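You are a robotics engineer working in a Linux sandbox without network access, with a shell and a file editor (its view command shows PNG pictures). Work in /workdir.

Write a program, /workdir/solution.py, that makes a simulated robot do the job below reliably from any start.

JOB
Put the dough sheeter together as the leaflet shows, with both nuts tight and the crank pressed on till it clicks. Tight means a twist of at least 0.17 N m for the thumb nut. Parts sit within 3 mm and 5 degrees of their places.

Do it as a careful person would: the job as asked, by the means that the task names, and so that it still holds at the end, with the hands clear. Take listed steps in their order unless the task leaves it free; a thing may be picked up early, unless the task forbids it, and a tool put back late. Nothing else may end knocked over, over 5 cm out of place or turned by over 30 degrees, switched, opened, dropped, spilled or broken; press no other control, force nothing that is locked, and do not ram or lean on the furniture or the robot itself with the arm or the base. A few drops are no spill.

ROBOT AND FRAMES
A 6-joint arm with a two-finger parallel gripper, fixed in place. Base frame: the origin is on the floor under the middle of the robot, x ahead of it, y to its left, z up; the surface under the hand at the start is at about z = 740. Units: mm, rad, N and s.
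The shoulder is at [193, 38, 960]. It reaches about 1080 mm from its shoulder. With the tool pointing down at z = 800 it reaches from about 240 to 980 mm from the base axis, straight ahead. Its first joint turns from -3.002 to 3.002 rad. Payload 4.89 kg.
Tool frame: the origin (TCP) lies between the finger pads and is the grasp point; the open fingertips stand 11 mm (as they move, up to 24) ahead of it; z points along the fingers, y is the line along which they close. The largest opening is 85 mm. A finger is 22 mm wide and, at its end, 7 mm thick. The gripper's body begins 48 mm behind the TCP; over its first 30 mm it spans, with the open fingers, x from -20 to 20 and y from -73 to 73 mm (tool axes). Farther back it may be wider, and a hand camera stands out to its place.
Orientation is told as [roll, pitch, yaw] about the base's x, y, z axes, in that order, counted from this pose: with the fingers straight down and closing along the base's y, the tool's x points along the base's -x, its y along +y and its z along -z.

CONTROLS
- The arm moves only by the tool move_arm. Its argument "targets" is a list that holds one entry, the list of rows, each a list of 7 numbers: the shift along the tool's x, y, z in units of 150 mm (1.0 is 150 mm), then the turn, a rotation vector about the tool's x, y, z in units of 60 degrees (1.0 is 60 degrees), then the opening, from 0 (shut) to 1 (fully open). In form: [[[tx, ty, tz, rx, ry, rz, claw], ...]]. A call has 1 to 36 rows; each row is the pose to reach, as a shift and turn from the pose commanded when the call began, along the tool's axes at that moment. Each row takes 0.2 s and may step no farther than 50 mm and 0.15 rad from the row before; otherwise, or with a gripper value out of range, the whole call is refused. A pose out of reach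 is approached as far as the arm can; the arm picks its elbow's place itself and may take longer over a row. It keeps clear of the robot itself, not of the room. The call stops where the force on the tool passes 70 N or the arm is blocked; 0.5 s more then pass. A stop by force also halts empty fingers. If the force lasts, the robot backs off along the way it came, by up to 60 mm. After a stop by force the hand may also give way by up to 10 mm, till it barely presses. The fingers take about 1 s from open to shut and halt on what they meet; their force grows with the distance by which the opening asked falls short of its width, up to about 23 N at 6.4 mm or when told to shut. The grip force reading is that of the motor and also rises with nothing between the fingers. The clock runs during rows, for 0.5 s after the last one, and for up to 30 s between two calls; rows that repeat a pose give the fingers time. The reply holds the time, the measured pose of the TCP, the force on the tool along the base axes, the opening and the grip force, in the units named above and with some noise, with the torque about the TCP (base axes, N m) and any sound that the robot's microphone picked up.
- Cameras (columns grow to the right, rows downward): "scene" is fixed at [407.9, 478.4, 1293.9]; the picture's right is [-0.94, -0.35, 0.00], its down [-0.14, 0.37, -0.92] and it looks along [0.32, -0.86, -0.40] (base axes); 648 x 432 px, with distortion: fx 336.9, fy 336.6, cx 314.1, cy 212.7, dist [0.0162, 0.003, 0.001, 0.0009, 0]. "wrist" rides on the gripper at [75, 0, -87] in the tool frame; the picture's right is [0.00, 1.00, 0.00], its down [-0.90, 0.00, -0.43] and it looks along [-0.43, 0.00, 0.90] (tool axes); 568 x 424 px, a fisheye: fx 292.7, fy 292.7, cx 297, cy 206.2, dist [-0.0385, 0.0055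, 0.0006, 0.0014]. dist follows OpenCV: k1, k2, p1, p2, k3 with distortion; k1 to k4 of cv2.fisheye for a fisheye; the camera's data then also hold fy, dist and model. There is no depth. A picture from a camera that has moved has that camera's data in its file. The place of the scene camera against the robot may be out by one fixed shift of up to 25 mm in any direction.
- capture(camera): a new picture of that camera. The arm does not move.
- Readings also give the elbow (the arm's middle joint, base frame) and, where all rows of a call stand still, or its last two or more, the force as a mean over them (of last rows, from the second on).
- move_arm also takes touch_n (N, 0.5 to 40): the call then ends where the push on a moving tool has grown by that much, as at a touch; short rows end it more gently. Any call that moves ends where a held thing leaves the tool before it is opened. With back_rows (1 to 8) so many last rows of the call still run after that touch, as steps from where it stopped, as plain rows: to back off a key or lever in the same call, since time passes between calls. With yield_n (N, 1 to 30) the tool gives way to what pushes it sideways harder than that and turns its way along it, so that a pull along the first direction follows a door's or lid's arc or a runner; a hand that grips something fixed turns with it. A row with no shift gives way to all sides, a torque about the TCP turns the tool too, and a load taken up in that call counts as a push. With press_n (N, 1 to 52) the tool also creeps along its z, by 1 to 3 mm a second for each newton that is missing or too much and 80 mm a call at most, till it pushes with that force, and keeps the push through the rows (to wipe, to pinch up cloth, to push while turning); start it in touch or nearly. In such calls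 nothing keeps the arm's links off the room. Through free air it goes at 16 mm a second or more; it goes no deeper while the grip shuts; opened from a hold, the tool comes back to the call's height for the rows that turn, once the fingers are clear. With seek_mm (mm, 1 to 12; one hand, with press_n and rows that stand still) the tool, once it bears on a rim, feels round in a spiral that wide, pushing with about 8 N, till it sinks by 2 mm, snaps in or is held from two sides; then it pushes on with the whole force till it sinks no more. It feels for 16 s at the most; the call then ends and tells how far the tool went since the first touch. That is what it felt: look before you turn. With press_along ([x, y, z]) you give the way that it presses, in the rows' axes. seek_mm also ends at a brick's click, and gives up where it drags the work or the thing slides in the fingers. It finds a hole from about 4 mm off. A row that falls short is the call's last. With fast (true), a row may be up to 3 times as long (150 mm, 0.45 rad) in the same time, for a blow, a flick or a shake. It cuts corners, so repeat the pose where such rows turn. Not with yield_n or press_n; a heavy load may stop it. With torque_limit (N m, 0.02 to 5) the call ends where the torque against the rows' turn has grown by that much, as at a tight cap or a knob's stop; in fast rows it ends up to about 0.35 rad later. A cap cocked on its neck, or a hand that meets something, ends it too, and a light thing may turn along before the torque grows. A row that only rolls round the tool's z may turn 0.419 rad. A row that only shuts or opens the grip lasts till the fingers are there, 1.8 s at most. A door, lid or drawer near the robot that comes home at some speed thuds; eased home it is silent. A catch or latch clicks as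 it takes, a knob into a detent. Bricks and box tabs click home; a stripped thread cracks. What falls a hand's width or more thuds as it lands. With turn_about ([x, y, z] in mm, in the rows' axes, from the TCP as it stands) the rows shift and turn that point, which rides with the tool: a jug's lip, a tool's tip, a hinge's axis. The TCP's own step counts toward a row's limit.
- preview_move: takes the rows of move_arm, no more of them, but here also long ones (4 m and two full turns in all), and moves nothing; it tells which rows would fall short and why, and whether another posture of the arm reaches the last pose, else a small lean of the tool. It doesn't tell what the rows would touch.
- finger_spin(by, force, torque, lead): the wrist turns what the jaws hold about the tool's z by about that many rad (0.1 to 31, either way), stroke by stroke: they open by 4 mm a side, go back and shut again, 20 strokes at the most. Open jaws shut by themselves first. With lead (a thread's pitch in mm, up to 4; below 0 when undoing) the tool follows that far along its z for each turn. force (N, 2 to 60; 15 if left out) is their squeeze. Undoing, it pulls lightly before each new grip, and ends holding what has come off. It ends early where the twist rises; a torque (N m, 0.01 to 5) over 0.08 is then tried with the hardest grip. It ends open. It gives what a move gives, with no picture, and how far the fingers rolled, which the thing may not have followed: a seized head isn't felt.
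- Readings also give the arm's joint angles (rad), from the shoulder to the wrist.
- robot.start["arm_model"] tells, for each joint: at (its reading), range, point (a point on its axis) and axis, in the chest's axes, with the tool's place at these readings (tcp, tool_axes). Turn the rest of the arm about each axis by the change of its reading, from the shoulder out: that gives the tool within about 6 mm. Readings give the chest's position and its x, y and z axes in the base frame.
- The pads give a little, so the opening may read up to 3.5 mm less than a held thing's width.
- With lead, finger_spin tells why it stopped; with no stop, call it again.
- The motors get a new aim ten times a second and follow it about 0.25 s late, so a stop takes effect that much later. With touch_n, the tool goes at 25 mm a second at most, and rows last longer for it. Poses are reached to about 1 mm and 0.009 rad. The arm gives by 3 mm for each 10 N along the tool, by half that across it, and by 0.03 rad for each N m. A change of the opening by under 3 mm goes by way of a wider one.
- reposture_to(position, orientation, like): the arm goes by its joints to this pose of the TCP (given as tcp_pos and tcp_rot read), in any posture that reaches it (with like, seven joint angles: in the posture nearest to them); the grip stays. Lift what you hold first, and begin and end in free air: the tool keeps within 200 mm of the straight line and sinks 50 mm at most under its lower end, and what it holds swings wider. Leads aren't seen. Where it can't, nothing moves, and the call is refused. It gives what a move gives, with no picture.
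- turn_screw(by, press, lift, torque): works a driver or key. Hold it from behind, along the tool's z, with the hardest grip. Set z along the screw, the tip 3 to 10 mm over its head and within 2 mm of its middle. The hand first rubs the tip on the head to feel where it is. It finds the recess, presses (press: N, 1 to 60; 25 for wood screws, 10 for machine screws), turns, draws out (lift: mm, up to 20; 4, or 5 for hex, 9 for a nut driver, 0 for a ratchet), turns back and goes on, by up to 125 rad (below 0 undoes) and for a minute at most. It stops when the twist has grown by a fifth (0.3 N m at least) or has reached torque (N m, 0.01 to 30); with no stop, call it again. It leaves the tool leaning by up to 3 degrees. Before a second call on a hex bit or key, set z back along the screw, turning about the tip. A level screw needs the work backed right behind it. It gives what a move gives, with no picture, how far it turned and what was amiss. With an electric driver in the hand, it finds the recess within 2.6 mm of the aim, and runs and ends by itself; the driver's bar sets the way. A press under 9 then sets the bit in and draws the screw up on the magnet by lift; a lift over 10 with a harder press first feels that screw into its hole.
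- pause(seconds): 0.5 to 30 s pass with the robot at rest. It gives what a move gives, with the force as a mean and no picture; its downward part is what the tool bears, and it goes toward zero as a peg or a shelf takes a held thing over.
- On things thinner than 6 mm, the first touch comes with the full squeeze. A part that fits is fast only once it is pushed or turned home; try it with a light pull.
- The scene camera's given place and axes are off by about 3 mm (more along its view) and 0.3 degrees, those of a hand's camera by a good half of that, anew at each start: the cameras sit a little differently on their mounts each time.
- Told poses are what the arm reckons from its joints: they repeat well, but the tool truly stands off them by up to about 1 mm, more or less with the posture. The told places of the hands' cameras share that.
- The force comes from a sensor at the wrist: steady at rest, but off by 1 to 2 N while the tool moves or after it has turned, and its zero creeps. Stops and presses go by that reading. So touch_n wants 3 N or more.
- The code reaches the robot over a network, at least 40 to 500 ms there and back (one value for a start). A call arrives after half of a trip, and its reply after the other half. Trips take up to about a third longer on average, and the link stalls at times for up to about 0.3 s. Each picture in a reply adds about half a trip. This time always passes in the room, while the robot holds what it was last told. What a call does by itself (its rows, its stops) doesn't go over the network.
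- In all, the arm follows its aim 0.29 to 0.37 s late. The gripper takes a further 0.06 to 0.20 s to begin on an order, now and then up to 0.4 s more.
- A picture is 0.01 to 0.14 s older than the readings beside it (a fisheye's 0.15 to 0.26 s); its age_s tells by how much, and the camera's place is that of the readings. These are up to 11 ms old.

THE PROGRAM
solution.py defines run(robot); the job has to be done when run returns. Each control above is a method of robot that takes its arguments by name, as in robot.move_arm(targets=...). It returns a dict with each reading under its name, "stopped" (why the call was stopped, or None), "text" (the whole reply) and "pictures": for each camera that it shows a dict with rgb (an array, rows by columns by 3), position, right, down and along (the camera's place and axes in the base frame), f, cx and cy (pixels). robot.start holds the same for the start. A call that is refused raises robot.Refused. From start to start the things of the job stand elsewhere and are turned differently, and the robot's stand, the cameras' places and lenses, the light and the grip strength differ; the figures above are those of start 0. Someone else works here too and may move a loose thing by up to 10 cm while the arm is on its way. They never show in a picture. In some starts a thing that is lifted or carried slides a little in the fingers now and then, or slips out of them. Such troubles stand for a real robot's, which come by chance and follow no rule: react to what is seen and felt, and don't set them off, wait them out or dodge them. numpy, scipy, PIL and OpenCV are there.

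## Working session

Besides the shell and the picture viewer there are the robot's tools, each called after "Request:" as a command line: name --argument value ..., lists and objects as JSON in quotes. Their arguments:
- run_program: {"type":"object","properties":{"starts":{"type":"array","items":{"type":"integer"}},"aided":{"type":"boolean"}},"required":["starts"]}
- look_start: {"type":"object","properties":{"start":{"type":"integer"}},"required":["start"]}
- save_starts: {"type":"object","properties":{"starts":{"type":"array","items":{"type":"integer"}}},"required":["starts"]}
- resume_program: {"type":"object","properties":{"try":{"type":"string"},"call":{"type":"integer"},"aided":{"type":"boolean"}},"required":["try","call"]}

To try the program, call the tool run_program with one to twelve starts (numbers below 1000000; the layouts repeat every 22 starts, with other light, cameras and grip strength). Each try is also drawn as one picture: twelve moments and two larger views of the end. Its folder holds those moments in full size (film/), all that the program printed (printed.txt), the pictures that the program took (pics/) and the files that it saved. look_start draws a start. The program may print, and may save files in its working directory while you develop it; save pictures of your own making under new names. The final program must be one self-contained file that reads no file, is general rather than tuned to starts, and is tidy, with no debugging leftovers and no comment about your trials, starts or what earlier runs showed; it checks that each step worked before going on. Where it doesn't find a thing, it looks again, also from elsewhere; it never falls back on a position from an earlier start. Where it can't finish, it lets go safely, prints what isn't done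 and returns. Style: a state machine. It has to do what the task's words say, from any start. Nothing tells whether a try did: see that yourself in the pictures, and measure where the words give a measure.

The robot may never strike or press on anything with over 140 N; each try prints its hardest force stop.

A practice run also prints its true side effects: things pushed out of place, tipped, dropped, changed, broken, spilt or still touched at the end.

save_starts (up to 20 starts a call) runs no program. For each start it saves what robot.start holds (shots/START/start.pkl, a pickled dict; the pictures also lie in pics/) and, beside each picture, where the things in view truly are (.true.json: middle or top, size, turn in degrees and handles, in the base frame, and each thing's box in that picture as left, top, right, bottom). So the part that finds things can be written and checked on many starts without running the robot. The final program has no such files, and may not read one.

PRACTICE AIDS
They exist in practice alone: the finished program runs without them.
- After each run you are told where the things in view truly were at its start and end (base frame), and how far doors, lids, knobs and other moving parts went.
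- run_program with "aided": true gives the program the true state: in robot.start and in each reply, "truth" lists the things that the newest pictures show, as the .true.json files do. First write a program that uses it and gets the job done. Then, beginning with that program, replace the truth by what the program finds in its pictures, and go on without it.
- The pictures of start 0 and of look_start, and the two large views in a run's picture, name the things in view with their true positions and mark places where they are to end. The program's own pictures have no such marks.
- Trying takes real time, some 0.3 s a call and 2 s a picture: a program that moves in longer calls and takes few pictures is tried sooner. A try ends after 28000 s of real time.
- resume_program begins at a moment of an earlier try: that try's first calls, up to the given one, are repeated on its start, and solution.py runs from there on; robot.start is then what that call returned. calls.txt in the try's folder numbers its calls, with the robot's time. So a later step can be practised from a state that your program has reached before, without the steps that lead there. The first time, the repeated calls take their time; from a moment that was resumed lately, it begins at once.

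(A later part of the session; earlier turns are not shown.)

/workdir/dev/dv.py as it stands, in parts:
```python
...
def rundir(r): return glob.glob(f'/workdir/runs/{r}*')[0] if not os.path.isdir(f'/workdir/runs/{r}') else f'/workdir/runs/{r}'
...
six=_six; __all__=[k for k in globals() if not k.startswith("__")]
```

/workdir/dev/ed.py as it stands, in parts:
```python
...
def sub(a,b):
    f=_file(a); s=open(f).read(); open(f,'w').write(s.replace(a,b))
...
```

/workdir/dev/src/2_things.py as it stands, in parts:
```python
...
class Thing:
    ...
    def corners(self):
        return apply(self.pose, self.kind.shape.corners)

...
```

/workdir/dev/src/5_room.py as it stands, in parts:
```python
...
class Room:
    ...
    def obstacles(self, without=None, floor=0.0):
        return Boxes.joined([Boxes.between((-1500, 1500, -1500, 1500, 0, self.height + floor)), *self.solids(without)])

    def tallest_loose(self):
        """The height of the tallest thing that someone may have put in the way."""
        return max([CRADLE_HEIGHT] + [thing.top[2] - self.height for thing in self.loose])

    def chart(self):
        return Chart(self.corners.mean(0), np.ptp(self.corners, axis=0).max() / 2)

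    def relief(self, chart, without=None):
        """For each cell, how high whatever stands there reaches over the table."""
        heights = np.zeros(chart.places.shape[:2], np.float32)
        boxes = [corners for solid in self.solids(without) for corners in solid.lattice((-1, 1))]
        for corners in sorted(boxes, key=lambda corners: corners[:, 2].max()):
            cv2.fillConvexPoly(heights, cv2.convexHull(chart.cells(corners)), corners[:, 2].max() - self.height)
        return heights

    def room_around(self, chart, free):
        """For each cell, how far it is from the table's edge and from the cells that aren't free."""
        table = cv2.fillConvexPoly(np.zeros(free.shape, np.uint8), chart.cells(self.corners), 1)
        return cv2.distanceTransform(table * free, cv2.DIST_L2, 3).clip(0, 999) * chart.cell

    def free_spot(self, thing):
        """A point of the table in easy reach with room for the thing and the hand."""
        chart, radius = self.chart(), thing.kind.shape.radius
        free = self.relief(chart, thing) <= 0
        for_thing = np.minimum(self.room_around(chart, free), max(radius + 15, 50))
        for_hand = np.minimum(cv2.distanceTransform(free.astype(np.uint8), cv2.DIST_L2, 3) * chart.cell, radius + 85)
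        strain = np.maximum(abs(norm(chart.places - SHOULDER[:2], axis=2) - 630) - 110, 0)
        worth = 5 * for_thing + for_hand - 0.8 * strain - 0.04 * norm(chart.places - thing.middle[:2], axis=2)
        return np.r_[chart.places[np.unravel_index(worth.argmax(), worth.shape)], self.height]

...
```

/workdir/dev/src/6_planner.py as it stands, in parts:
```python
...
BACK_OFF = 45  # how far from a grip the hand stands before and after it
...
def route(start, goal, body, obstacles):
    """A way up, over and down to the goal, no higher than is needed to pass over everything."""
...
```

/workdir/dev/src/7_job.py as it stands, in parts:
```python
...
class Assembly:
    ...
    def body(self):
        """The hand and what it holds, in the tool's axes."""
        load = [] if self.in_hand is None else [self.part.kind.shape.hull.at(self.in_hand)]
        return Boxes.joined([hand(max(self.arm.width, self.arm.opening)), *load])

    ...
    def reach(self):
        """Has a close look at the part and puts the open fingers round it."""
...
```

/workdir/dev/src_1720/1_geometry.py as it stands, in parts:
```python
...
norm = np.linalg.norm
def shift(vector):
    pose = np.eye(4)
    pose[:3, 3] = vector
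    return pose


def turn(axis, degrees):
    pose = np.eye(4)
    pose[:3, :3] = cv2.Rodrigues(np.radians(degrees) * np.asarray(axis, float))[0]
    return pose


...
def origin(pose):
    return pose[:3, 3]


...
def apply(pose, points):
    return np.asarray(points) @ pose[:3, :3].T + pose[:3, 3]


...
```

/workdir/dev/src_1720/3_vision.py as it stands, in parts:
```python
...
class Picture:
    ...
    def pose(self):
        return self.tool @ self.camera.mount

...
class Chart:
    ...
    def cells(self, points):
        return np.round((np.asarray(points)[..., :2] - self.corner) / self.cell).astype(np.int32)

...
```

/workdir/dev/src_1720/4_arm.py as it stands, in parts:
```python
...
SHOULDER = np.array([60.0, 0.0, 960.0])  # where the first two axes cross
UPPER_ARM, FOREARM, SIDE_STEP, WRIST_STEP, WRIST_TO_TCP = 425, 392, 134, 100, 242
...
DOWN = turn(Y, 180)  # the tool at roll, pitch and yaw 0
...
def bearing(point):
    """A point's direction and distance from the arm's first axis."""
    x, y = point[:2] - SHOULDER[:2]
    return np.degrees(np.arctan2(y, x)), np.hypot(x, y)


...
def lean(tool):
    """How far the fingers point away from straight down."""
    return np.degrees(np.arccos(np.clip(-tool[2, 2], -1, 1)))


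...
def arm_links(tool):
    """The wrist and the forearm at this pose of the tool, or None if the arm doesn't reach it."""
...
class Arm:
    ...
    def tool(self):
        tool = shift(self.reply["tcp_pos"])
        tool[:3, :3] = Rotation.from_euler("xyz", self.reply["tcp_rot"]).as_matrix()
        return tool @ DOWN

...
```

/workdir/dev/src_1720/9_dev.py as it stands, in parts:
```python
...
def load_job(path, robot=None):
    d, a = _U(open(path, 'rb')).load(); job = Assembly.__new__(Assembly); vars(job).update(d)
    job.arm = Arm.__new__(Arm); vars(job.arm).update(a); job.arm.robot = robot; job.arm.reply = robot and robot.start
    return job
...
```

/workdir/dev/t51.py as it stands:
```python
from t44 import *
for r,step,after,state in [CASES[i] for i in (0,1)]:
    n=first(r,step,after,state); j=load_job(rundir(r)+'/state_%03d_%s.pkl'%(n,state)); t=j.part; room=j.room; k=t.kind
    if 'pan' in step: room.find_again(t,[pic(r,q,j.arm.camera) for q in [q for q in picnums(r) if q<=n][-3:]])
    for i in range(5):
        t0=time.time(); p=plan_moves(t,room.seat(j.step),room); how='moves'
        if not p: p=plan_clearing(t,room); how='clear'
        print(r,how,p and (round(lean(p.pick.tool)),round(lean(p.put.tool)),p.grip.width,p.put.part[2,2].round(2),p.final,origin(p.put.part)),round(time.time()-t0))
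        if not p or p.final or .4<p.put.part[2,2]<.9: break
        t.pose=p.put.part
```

```bash
cd /workdir/dev; grep -n "^[A-Z]" ../runs/033_start74/log.txt | sed -n 18,80p; tail -50 ../runs/033_start74/calls.txt | cut -c1-220; cat src/4_arm.py
```

```text
343:CHOOSE [left cap bar] call 50 cpu 34
344:LOCATE [left cap bar] call 50 cpu 34
367:PREPARE [left cap bar] call 52 cpu 34
368:REACH [left cap bar] call 52 cpu 35
377:GRASP [left cap bar] call 55 cpu 35
380:CARRY [left cap bar] call 57 cpu 35
383:TROUBLE DROP row 5
384:RECOVER [left cap bar] call 59 cpu 35
385:CHOOSE [left cap bar] call 59 cpu 35
386:LOCATE [left cap bar] call 59 cpu 35
475:EXAMINE [left cap bar] call 61 cpu 37
543:PREPARE [left cap bar] call 67 cpu 41
544:REACH [left cap bar] call 67 cpu 43
553:GRASP [left cap bar] call 70 cpu 43
556:CARRY [left cap bar] call 72 cpu 43
558:SET_DOWN [left cap bar] call 73 cpu 43
560:RELEASE [left cap bar] call 74 cpu 43
563:CHOOSE [left cap bar] call 76 cpu 43
564:LOCATE [left cap bar] call 76 cpu 43
595:EXAMINE [left cap bar] call 78 cpu 44
627:PREPARE [left cap bar] call 82 cpu 45
628:MAKE_ROOM [left cap bar] call 82 cpu 45
629:REACH [left cap bar] call 82 cpu 45
631:TROUBLE the arm fell short
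632:RECOVER [left cap bar] call 83 cpu 46
633:CHOOSE [left cap bar] call 83 cpu 46
634:LOCATE [left cap bar] call 83 cpu 46
665:EXAMINE [left cap bar] call 85 cpu 47
694:PREPARE [left cap bar] call 89 cpu 47
695:MAKE_ROOM [left cap bar] call 89 cpu 48
696:REACH [left cap bar] call 89 cpu 48
698:TROUBLE the arm fell short
699:RECOVER [left cap bar] call 90 cpu 48
700:CHOOSE [left cap bar] call 90 cpu 48
701:LOCATE [left cap bar] call 90 cpu 48
732:EXAMINE [left cap bar] call 92 cpu 49
761:PREPARE [left cap bar] call 96 cpu 50
762:MAKE_ROOM [left cap bar] call 96 cpu 50
763:REACH [left cap bar] call 96 cpu 51
765:TROUBLE the arm fell short
766:RECOVER [left cap bar] call 97 cpu 51
767:CHOOSE [left cap bar] call 97 cpu 51
768:LOCATE [left cap bar] call 97 cpu 51
799:EXAMINE [left cap bar] call 99 cpu 52
831:PREPARE [left cap bar] call 103 cpu 53
832:MAKE_ROOM [left cap bar] call 103 cpu 53
833:REACH [left cap bar] call 103 cpu 54
835:TROUBLE the arm fell short
836:RECOVER [left cap bar] call 104 cpu 54
837:CHOOSE [left cap bar] call 104 cpu 54
838:LOCATE [right cap bar] call 104 cpu 54
869:EXAMINE [right cap bar] call 106 cpu 55
901:PREPARE [right cap bar] call 110 cpu 56
902:MAKE_ROOM [right cap bar] call 110 cpu 56
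903:REACH [right cap bar] call 110 cpu 56
905:TROUBLE the arm fell short
906:RECOVER [right cap bar] call 111 cpu 57
907:CHOOSE [right cap bar] call 111 cpu 57
908:LOCATE [right cap bar] call 111 cpu 57
939:EXAMINE [right cap bar] call 113 cpu 58
968:PREPARE [right cap bar] call 117 cpu 58
969:MAKE_ROOM [right cap bar] call 117 cpu 58
970:REACH [right cap bar] call 117 cpu 59
91 239.9 s move_arm
92 240.0 s capture
93 242.9 s move_arm
94 242.9 s capture
95 245.9 s move_arm
96 245.9 s capture
97 251.5 s move_arm
98 256.9 s move_arm
99 256.9 s capture
100 259.8 s move_arm
101 259.9 s capture
102 262.8 s move_arm
103 262.9 s capture
104 268.4 s move_arm
105 273.6 s move_arm
106 273.7 s capture
107 276.6 s move_arm
108 276.6 s capture
109 279.6 s move_arm
110 279.6 s capture
111 285.2 s move_arm
112 290.6 s move_arm
113 290.6 s capture
114 293.6 s move_arm
115 293.6 s capture
116 296.6 s move_arm
117 296.6 s capture
118 302.2 s move_arm
119 307.4 s move_arm
120 307.5 s capture
121 310.3 s move_arm
122 310.4 s capture
123 313.3 s move_arm
124 313.4 s capture
125 318.9 s move_arm
126 324.3 s move_arm
127 324.3 s capture
128 327.2 s move_arm
129 327.3 s capture
130 330.2 s move_arm
131 330.3 s capture
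132 336.1 s move_arm
133 341.2 s move_arm
134 341.3 s capture
135 344.2 s move_arm
136 344.2 s capture
137 347.2 s move_arm
138 347.2 s capture
139 352.8 s move_arm
140 353.9 s move_arm
# ---------------------------------------------------------------------------------------- the arm

SHOULDER = np.array([60.0, 0.0, 960.0])  # where the first two axes cross
UPPER_ARM, FOREARM, SIDE_STEP, WRIST_STEP, WRIST_TO_TCP = 425, 392, 134, 100, 242
WIDEST_SWING = 106  # farther round, the arm meets the robot's body
WIDEST = 85.0
DOWN = turn(Y, 180)  # the tool at roll, pitch and yaw 0


class Trouble(Exception):
    """A step didn't go as it should."""


def bearing(point):
    """A point's direction and distance from the arm's first axis."""
    x, y = point[:2] - SHOULDER[:2]
    return np.degrees(np.arctan2(y, x)), np.hypot(x, y)


def at_bearing(direction, distance, height):
    return apply(turn(Z, direction), (distance, 0, height)) + SHOULDER * (1, 1, 0)


def lean(tool):
    """How far the fingers point away from straight down."""
    return np.degrees(np.arccos(np.clip(-tool[2, 2], -1, 1)))


def yaw_and_lean(tool):
    """The tool's turn about the vertical, counted on from the way the arm points, and the turn that is left."""
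    _, _, z, w = Rotation.from_matrix((tool @ DOWN)[:3, :3]).as_quat()
    direction, distance = bearing(origin(tool))
    heading = direction - np.degrees(np.arcsin(min(1, SIDE_STEP / distance)))
    yaw = heading + wrap(np.degrees(2 * np.arctan2(z, w)) - heading)
    return np.r_[yaw, rotation_vector(turn(Z, -yaw) @ tool @ DOWN)]


def arm_links(tool):
    """The wrist and the forearm at this pose of the tool, or None if the arm doesn't reach it."""
    wrist = origin(tool) - WRIST_TO_TCP * tool[:3, 2]
    direction, distance = bearing(wrist)
    heading = direction - np.degrees(np.arcsin(min(1, SIDE_STEP / distance)))
    if distance < 260 or abs(heading) > WIDEST_SWING:
        return None
    ahead, left = turn(Z, heading)[:3, :2].T
    out = np.cross(tool[:3, 2], left)
    if norm(out) < 0.3:
        return None
    out /= norm(out)
    knuckle = wrist - WRIST_STEP * out - SIDE_STEP * left
    span = knuckle - SHOULDER
    if norm(span) > UPPER_ARM + FOREARM - 4 or out @ tool[:3, 0] > np.cos(np.radians(14)):
        return None
    bend = np.arccos((UPPER_ARM ** 2 + span @ span - FOREARM ** 2) / (2 * UPPER_ARM * norm(span)))
    rise = np.arctan2(span[2], span @ ahead) + bend
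    to_elbow = (SHOULDER + UPPER_ARM * (np.cos(rise) * ahead + np.sin(rise) * Z) - knuckle) / FOREARM
    axes = [np.c_[along, left, np.cross(along, left)] for along in (out, out, to_elbow)]
    return Boxes(np.array([wrist, wrist - 80 * out, knuckle + 30 * left, knuckle + 200 * to_elbow]),
                 np.array([tool[:3, :3], *axes]), np.array([(46, 46, 70), (85, 46, 46), (46, 95, 46), (200, 50, 50)]))


def within_reach(tool):
    """The pose, drawn in toward the robot as far as is needed to reach it."""
    inward = -apply(turn(Z, bearing(origin(tool))[0]), X)
    poses = (shift(inward * way) @ tool for way in range(0, 300, 4))
    return next((pose for pose in poses if arm_links(pose)), tool)


def partway(start, goal, share):
    return shift(share * (origin(goal) - origin(start))) @ start @ turn(rotation_vector(inverse(start) @ goal), share)


def straight(start, goal, step=30.0):
    """The poses on the straight way to the goal."""
    distance, angle = apart(start, goal)
    return [partway(start, goal, share) for share in np.linspace(0, 1, 2 + int(max(distance / step, angle / 7)))[1:]]


def swing(start, goal):
    """The poses on a way round the robot that starts and ends gently and never winds the wrist up."""
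    first, last = (np.r_[bearing(origin(pose)), pose[2, 3], yaw_and_lean(pose)] for pose in (start, goal))
    change = last - first
    distance = norm([np.radians(change[0]) * max(first[1], last[1]), *change[1:3]])
    count = 1 + int(max(distance / 38, norm(change[3:]) / 7))
    speeds = np.convolve(np.ones(count), np.ones(3))
    places = first + np.outer(np.cumsum(speeds) / speeds.sum(), change)
    return [within_reach(shift(at_bearing(*p[:3])) @ turn(Z, p[3]) @ turn(p[4:], 1) @ DOWN) for p in places]


class Arm:
    """The robot's controls, in terms of poses in the base frame."""

    def __init__(self, robot):
        self.robot = robot
        self.reply = robot.start
        self.aim = self.tool  # the commanded pose, from which rows count
        self.opening = WIDEST
        self.camera = Camera(robot.start["pictures"]["wrist"], self.tool)

    @property
    def tool(self):
        tool = shift(self.reply["tcp_pos"])
        tool[:3, :3] = Rotation.from_euler("xyz", self.reply["tcp_rot"]).as_matrix()
        return tool @ DOWN

    @property
    def width(self):
        return self.reply["gripper_width"]

    @property
    def clicked(self):
        return any(sound in str(self.reply.get("heard")) for sound in ("click", "snap"))

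    def call(self, control, aim=None, **arguments):
        """Uses a control that moves the robot, if it goes well to the aim; tells why it stopped, if it did."""
        try:
            self.reply = getattr(self.robot, control)(**arguments)
        except self.robot.Refused as refusal:
            raise Trouble(f"{control} was refused: {refusal}") from refusal
        stopped = self.reply["stopped"] or ("out of reach" in self.reply["text"] and "the arm fell short")
        aim = self.tool if aim is None or stopped or "press_n" in arguments else aim
        distance, angle = apart(aim, self.tool)
        self.aim = partway(aim, self.tool, 0.2 if distance < 2 and angle < 0.8 else 1)
        return stopped or ""

    def follow(self, poses, **options):
        """Runs through the poses; tells why it stopped short, if it did."""
        poses, stopped = list(poses), ""
        while poses and not stopped:
            rows = []
            while poses and len(rows) < 36 and (not rows or norm(rows[-1][3:6]) < 2.7):
                pose = inverse(self.aim) @ poses.pop(0)
                rows.append([*origin(pose) / 150, *rotation_vector(pose) / 60, self.opening / WIDEST])
            stopped = self.call("move_arm", self.aim @ pose, targets=[np.array(rows).tolist()], **options)
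        return stopped

    def go(self, poses):
        """Runs through poses in free air and comes to rest."""
        steps = [pose for a, b in zip([self.aim, *poses], poses) for pose in straight(a, b, 45)]
        stopped = self.follow(steps + steps[-1:])
        if stopped:
            raise Trouble(stopped)

    def move(self, goal, step=25.0):
        self.go(straight(self.aim, goal, step))

    def feel(self, goal, force, step):
        """Moves straight on until something pushes back; tells whether something did."""
        return bool(self.follow(straight(self.aim, goal, step), touch_n=force))

    def press(self, way, force, rows, **options):
        """Stands and pushes with that force."""
        self.follow([self.aim] * rows, press_n=force, press_along=(way @ self.aim[:3, :3]).tolist(), **options)

    def set_opening(self, opening):
        self.opening = min(opening, WIDEST)
        self.follow([self.aim] * 3)

    def picture(self):
        return Picture(self.robot.capture(camera="wrist")["pictures"]["wrist"], self.tool, self.width, self.camera)
```

```bash
cd /workdir/dev; export OMP_NUM_THREADS=1 OPENBLAS_NUM_THREADS=1; sed -n '627,631p;554,562p' ../runs/033_start74/log.txt | cut -c1-900; cat > t52.py <<'E'
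from dv import *
j=load_job(rundir('033_start74')+'/state_082_reach.pkl'); t=j.part; room=j.room
print(t.kind.name,six(t.pose),t.pose[2,:3],room.corners.round(),bearing(t.middle),room.free_spot(t))
p=j.plan; print(six(p.pick.tool),lean(p.pick.tool),lean(p.put.tool),p.grip.width,p.put.part[2,2])
j.arm.reply={'gripper_width':85}
def head(tool):
    w=origin(tool)-WRIST_TO_TCP*tool[:3,2]; d,r=bearing(w); return d-np.degrees(np.arcsin(SIDE_STEP/r))
for q in route(j.arm.aim,p.pick.tool@shift(-BACK_OFF*Z),j.body(),room.obstacles(floor=room.tallest_loose())): print(origin(q),round(lean(q)),round(head(q),1),bool(arm_links(q)))
E
python3 t52.py
```

```text
    #71 t187 move_a3  p[  44.2 -155.2   38. ] F[ 0.6 -0.3  0. ] M[ 0.01  0.06 -0.01] w12.0 g20  
    #72 t188 move_a5  p[  44.7 -155.    57.9] F[ 0.6 -0.4 -2. ] M[ 0.03  0.1  -0.01] w12.0 g20  
CARRY [left cap bar] call 72 cpu 43
    #73 t194 move_a25  p[ 470.4 -184.1   50.6] F[-0.4 -0.1 -2.2] M[-0.04 -0.14  0.05] w12.0 g20  
SET_DOWN [left cap bar] call 73 cpu 43
    #74 t198 move_a16 {'touch_n': 3} p[ 471.  -183.2   32.9] F[-0.4  0.1  0.6] M[ 0.02 -0.08  0.03] w12.0 g20 row 15: touch 
RELEASE [left cap bar] call 74 cpu 43
    #75 t200 move_a3  p[ 471.  -183.2   32.9] F[-0.7 -0.1 -0.2] M[ 0.03 -0.08  0.04] w28.3 g0  
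    #76 t201 move_a6  p[ 450.9 -162.9   67.2] F[ 0.1 -0.5  0.1] M[ 0.04  0.03 -0.01] w28.3 g0  
PREPARE [left cap bar] call 82 cpu 45
MAKE_ROOM [left cap bar] call 82 cpu 45
REACH [left cap bar] call 82 cpu 45
    #83 t218 move_a29  p[ 523.2 -143.1  345. ] F[ 0.6 -0.7  1.4] M[ 0.04  0.11 -0.02] w40.3 g0  out of reach, approached as far as the arm can: row 15 (row 15: joint 3 at its end (1 is at the shoulder); short by 6.0 mm and 0.087 rad)
TROUBLE the arm fell short
cap bar (-49.49 -748.31 739.42 | 0.00  0.00  0.71) [0. 0. 1.] [[ -172.  -782.]
 [  328. -1282.]
 [ 1198.  -412.]
 [  698.    88.]] (np.float64(-98.32412402148583), np.float64(756.2757059400931)) [ -55.5  -748.5   739.42]
(-49.03 -785.53 767.12 |-115.05 -116.48 -21.32) 21.0 21.0 24 1.0
[ -42.1  -743.83  924.22] 15 -105.9 True
[ -42.1  -743.83  950.76] 15 -105.9 True
[ -42.1  -743.83  977.3 ] 15 -105.9 True
[ -42.1  -743.83 1003.85] 15 -105.9 True
[ -42.1  -743.83 1030.39] 15 -105.9 True
[ -42.1  -743.83 1056.93] 15 -105.9 True
[ -42.1  -743.83 1083.47] 15 -105.9 True
[ -42.35 -745.97 1083.5 ] 14 -106.2 False
[ -42.86 -750.26 1083.55] 11 -106.7 False
[ -43.61 -756.68 1083.64] 7 -107.3 False
[ -44.36 -763.1  1083.72] 3 -107.6 False
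[ -45.11 -769.53 1083.8 ] 1 -107.7 False
[ -45.86 -775.95 1083.88] 5 -107.7 False
[ -46.61 -782.38 1083.97] 9 -107.4 False
[ -47.35 -788.81 1084.05] 13 -106.9 False
[ -48.09 -795.23 1084.13] 17 -106.3 False
[ -48.58 -799.52 1084.18] 20 -105.8 False
[ -48.83 -801.66 1084.21] 21 -105.5 False
[ -48.83 -801.66 1056.7 ] 21 -105.5 False
[ -48.83 -801.66 1029.2 ] 21 -105.5 False
[ -48.83 -801.66 1001.69] 21 -105.5 False
[ -48.83 -801.66  974.18] 21 -105.5 False
[ -48.83 -801.66  946.67] 21 -105.5 False
[ -48.83 -801.66  919.16] 21 -105.5 False
[ -48.83 -801.66  891.66] 21 -105.5 False
[ -48.83 -801.66  864.15] 21 -105.5 True
[ -48.83 -801.66  836.64] 21 -105.5 True
[ -48.83 -801.66  809.13] 21 -105.5 True
```

```bash
cd /workdir/dev; export OMP_NUM_THREADS=1 OPENBLAS_NUM_THREADS=1; cat > e1.py <<'E'
from ed import *
sub('''        strain = np.maximum(abs(norm(chart.places - SHOULDER[:2], axis=2) - 630) - 110, 0)
''','''        reach = chart.places - SHOULDER[:2]
        strain = np.maximum(abs(norm(reach, axis=2) - 630) - 110, 0) + 2 * np.maximum(80 - reach[..., 0], 0)
''')
sub('''    """The pose, drawn in toward the robot as far as is needed to reach it."""
    inward = -apply(turn(Z, bearing(origin(tool))[0]), X)
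''','''    """The pose, drawn in toward the robot, and forward if it is behind the shoulder, till the arm reaches it."""
    direction = bearing(origin(tool))[0]
    inward = (abs(direction) > 90) * X - apply(turn(Z, direction), X)
''')
E
grep -c "behind the shoulder" src/4_arm.py; python3 e1.py; python3 t52.py | head -30
cat > t53.py <<'E'
from dv import *
for d in sorted(glob.glob('/workdir/runs/03[01]_start*')):
    fs=sorted(glob.glob(d+'/state_*_prepare.pkl')); out=[]
    for f in (fs[0],fs[3],fs[len(fs)//2],fs[-4],fs[-2]):
        j=load_job(f); s=j.room.free_spot(j.part); ch=j.room.chart(); c=ch.cells(s[None])[0]
        m=j.room.room_around(ch,j.room.relief(ch,j.part)<=0)[c[1],c[0]]-j.part.kind.shape.radius
        out.append('%s %d/%d m%d%s'%(j.part.kind.name[:5],*bearing(s),m,'' if arm_links(shift(s+30*Z)@turn(Z,bearing(s)[0])@DOWN) else ' UNREACH'))
    print(d[-8:],' | '.join(out))
E
time python3 t53.py; python3 t51.py
```

```text
0
cap bar (-49.49 -748.31 739.42 | 0.00  0.00  0.71) [0. 0. 1.] [[ -172.  -782.]
 [  328. -1282.]
 [ 1198.  -412.]
 [  698.    88.]] (np.float64(-98.32412402148583), np.float64(756.2757059400931)) [700.5    1.5  739.42]
(-49.03 -785.53 767.12 |-115.05 -116.48 -21.32) 21.0 21.0 24 1.0
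[ -42.1  -743.83  897.68] 15 -105.9 True
[ -37.81 -742.01  896.81] 14 -105.9 True
[ -29.23 -738.37  895.07] 11 -105.9 True
[ -20.9  -736.86  892.46] 7 -106.0 True
[ -12.57 -735.36  889.86] 3 -105.9 True
[  -8.78 -737.82  887.25] 1 -105.8 True
[  -9.53 -744.25  884.64] 5 -105.8 True
[ -19.36 -758.6   882.03] 9 -106.0 True
[ -24.65 -768.99  879.43] 13 -105.8 True
[ -39.01 -787.3   876.82] 17 -105.8 True
[ -48.58 -799.52  875.08] 20 -105.8 True
[ -48.83 -801.66  874.21] 21 -105.5 True
[ -48.83 -801.66  852.52] 21 -105.5 True
[ -48.83 -801.66  830.83] 21 -105.5 True
[ -48.83 -801.66  809.13] 21 -105.5 True
_start74 flour -33/700 m15 | feed  -33/737 m37 | plain -33/739 m18 | thumb -35/703 m87 | crank -82/621 m52
_start75 flour -6/756 m15 | bed b -80/665 m25 | plain -31/820 m15 | thumb -69/595 m34 | crank -80/739 m60
_start76 flour -9/721 m15 | take- -10/730 m16 | plain -32/858 m54 | thumb -73/668 m83 | crank -75/737 m85
_start77 flour -11/655 m15 | bed b -37/738 m85 | finge -35/810 m84 | thumb -77/725 m85 | crank -83/737 m78
_start78 flour -67/707 m9 | bed b -30/708 m87 | finge -28/762 m59 | thumb -31/693 m85 | crank -82/636 m57
_start79 flour -3/776 m14 | feed  -3/776 m0 | gap b -69/595 m21 | cap b -66/591 m17 | thumb -63/566 m34
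_start80 flour -66/680 m36 | take- -66/678 m30 | gap b -64/676 m85 | cap b -76/731 m85 | thumb -23/726 m87
_start81 flour -14/698 m15 | feed  -14/690 m13 | finge -17/739 m15 | thumb -39/736 m87 | crank -83/731 m73
_start82 flour -2/739 m15 | feed  -28/794 m17 | plain -21/834 m15 | cap b -67/695 m74 | thumb -66/702 m85
tart1001 flour -11/657 m15 | bed b -38/737 m85 | plain -33/833 m83 | thumb -77/729 m85 | crank -83/738 m80
tart2002 flour 0/728 m15 | feed  -21/758 m10 | plain -18/807 m15 | thumb -70/520 m55 | crank -80/737 m87
tart3003 flour -12/656 m15 | take- -33/741 m24 | gap b -38/742 m85 | thumb -77/575 m34 | crank -83/738 m90
tart4004 flour 0/737 m15 | feed  -21/762 m13 | plain -18/808 m17 | thumb -71/520 m54 | crank -80/739 m88
tart5005 flour -11/660 m15 | bed b -37/737 m85 | finge -35/809 m84 | thumb -77/732 m84 | crank -83/738 m80
_start83 flour -20/742 m14 | bed b -18/736 m50 | finge -40/790 m51 | thumb -83/666 m60 | crank -83/741 m76
_start84 flour -72/786 m12 | bed b -7/739 m29 | plain -32/903 m67 | thumb -71/600 m34 | crank -75/739 m85
_start85 flour -84/758 m15 | bed b -83/740 m59 | plain -27/836 m18 | cap b -83/740 m42 | cap b -83/740 m42
_start86 flour -74/867 m15 | bed b -12/740 m26 | finge -36/886 m84 | thumb -76/640 m34 | crank -83/739 m31
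032_start85 moves (0, 0, 23, np.float64(0.0), False, array([ 147.61, -729.99,  751.21])) 3
032_start85 moves (45, 45, 23, np.float64(1.0), False, array([ 141.95, -735.65,  739.81])) 3
032_start85 moves (0, 0, 23, np.float64(1.0), True, array([ 615.15, -425.32,  899.91])) 1
032_start61 moves (0, 0, 38, np.float64(-1.0), False, array([ 733.14, -225.04,  761.72])) 4
032_start61 moves (60, 60, 38, np.float64(0.5), False, array([ 723.61, -225.04,  809.  ])) 4
real	0m2.586s
user	0m2.087s
sys	0m0.484s
```

```bash
cd /workdir/runs; grep -B16 "get hold" 033_start61/log.txt | cut -c1-170; for d in 033_start*; do echo $d $(grep -c ^SET_DOWN $d/log.txt) $(grep -c ^MAKE_ROOM $d/log.txt) $(grep ^SET_DOWN $d/log.txt | sed 's/.*\[\(.*\)\].*/\1/' | uniq -c | tr -s ' \n' ' '); done
```

```text
      likeness still_there crank 0.72
      likeness still_there thumb nut 0.72
PREPARE [right cap bar] call 80 cpu 46
REACH [right cap bar] call 80 cpu 47
    #81 t223 move_a18  p[231.3 -33.4  71.5] F[-2.2 -0.6 -2.3] M[ 0.07 -0.33 -0.02] w39.9 g0  
      likeness best_fit cap bar 0.69
      likeness best_fit cap bar 0.70
      likeness best_fit cap bar 0.68
      likeness best_fit cap bar 0.67
      fit reach ( 0.26 -0.48  0.00 | 0.00  0.00  0.76) 
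      likeness reach cap bar 0.70
    #83 t226 move_a12 {'touch_n': 6} p[230.3 -33.2  26.1] F[-0.6  0.9 -0.1] M[-0.13 -0.08 -0.  ] w39.9 g0  
GRASP [right cap bar] call 83 cpu 47
    #84 t228 move_a3  p[230.4 -33.1  26.3] F[-0.3  0.9 -0.6] M[-0.15 -0.05  0.01] w0.0 g30  
    #85 t230 move_a3  p[230.4 -33.1  26.2] F[-0.1  0.4 -0.4] M[-0.06 -0.02 -0.  ] w39.9 g0  
    #86 t232 move_a3  p[230.1 -33.4  71.8] F[-0.5 -0.1 -0.5] M[-0.02 -0.08  0.02] w39.9 g0  
TROUBLE the fingers didn't get hold of it
033_start57 1 0 1 right cap bar
033_start58 0 0
033_start61 0 0
033_start62 2 0 2 left thumb nut
033_start74 1 9 1 left cap bar
033_start75 3 1 3 right thumb nut
033_start85 2 2 1 left cap bar 1 right cap bar
```

```bash
cd /workdir; cp -r dev/src dev/src_1805; cat dev/src/[1-8]*.py > solution.py; cp solution.py dev/final_b.py; python3 -m py_compile solution.py; awk 'length>120' solution.py; wc -l solution.py; python3 -m pyflakes solution.py 2>&1 | head; grep -n -i -E "open\(|pickle|truth|imwrite|debug|start [0-9]|trial" solution.py; head -30 solution.py; python3 - <<'E'
import re,ast
s=open('/workdir/solution.py').read(); t=ast.parse(s)
names={n.name for n in ast.walk(t) if isinstance(n,(ast.FunctionDef,ast.ClassDef))}|{x.id for n in t.body if isinstance(n,ast.Assign) for x in ast.walk(n) if isinstance(x,ast.Name) and isinstance(x.ctx,ast.Store)}
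print('unused:',[n for n in names if len(re.findall(r'\b'+n+r'\b',s))<2])
E
```

```text
1723 solution.py
python3.13: No module named pyflakes
739:        trials, steps = poses.copy(), random.normal(0, stride, (2, len(poses), 3))
740:        trials[:, :3, 3] += steps[0]
741:        trials[:, :3, :3] = Rotation.from_rotvec(steps[1] / kind.shape.radius).as_matrix() @ poses[:, :3, :3]
742:        moved = (points - middle) @ trials[:, :3, :3].transpose(0, 2, 1) + trials[:, None, :3, 3]
747:        poses[better], misses[better] = trials[better], missed[better]
1158:def in_the_open(tool, body, obstacles):
1563:            aside = in_the_open(lifted, self.body(), self.room.obstacles())
"""Puts the dough sheeter together as its leaflet shows.

The hand's camera finds every thing by its colour and then fits the edges of its shape to the
picture. A planner chooses grips that are in reach and clear of the things around. A state machine
(class Assembly) takes the parts in the leaflet's order and checks each by sight and by touch.

Units are mm, N and degrees. A pose is a 4 x 4 matrix. The frame's axes are: x to the right as seen
from its yellow label, y to the back, z up from the table.
"""
import itertools
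from collections import Counter
from dataclasses import dataclass, field
from functools import cached_property, lru_cache

import cv2
import numpy as np
from scipy.spatial.transform import Rotation

# --------------------------------------------------------------------------------------- geometry

X, Y, Z = np.eye(3)
SAME = np.eye(4)
inverse = np.linalg.inv
norm = np.linalg.norm


def shift(vector):
    pose = np.eye(4)
    pose[:3, 3] = vector
    return pose
unused: []
```

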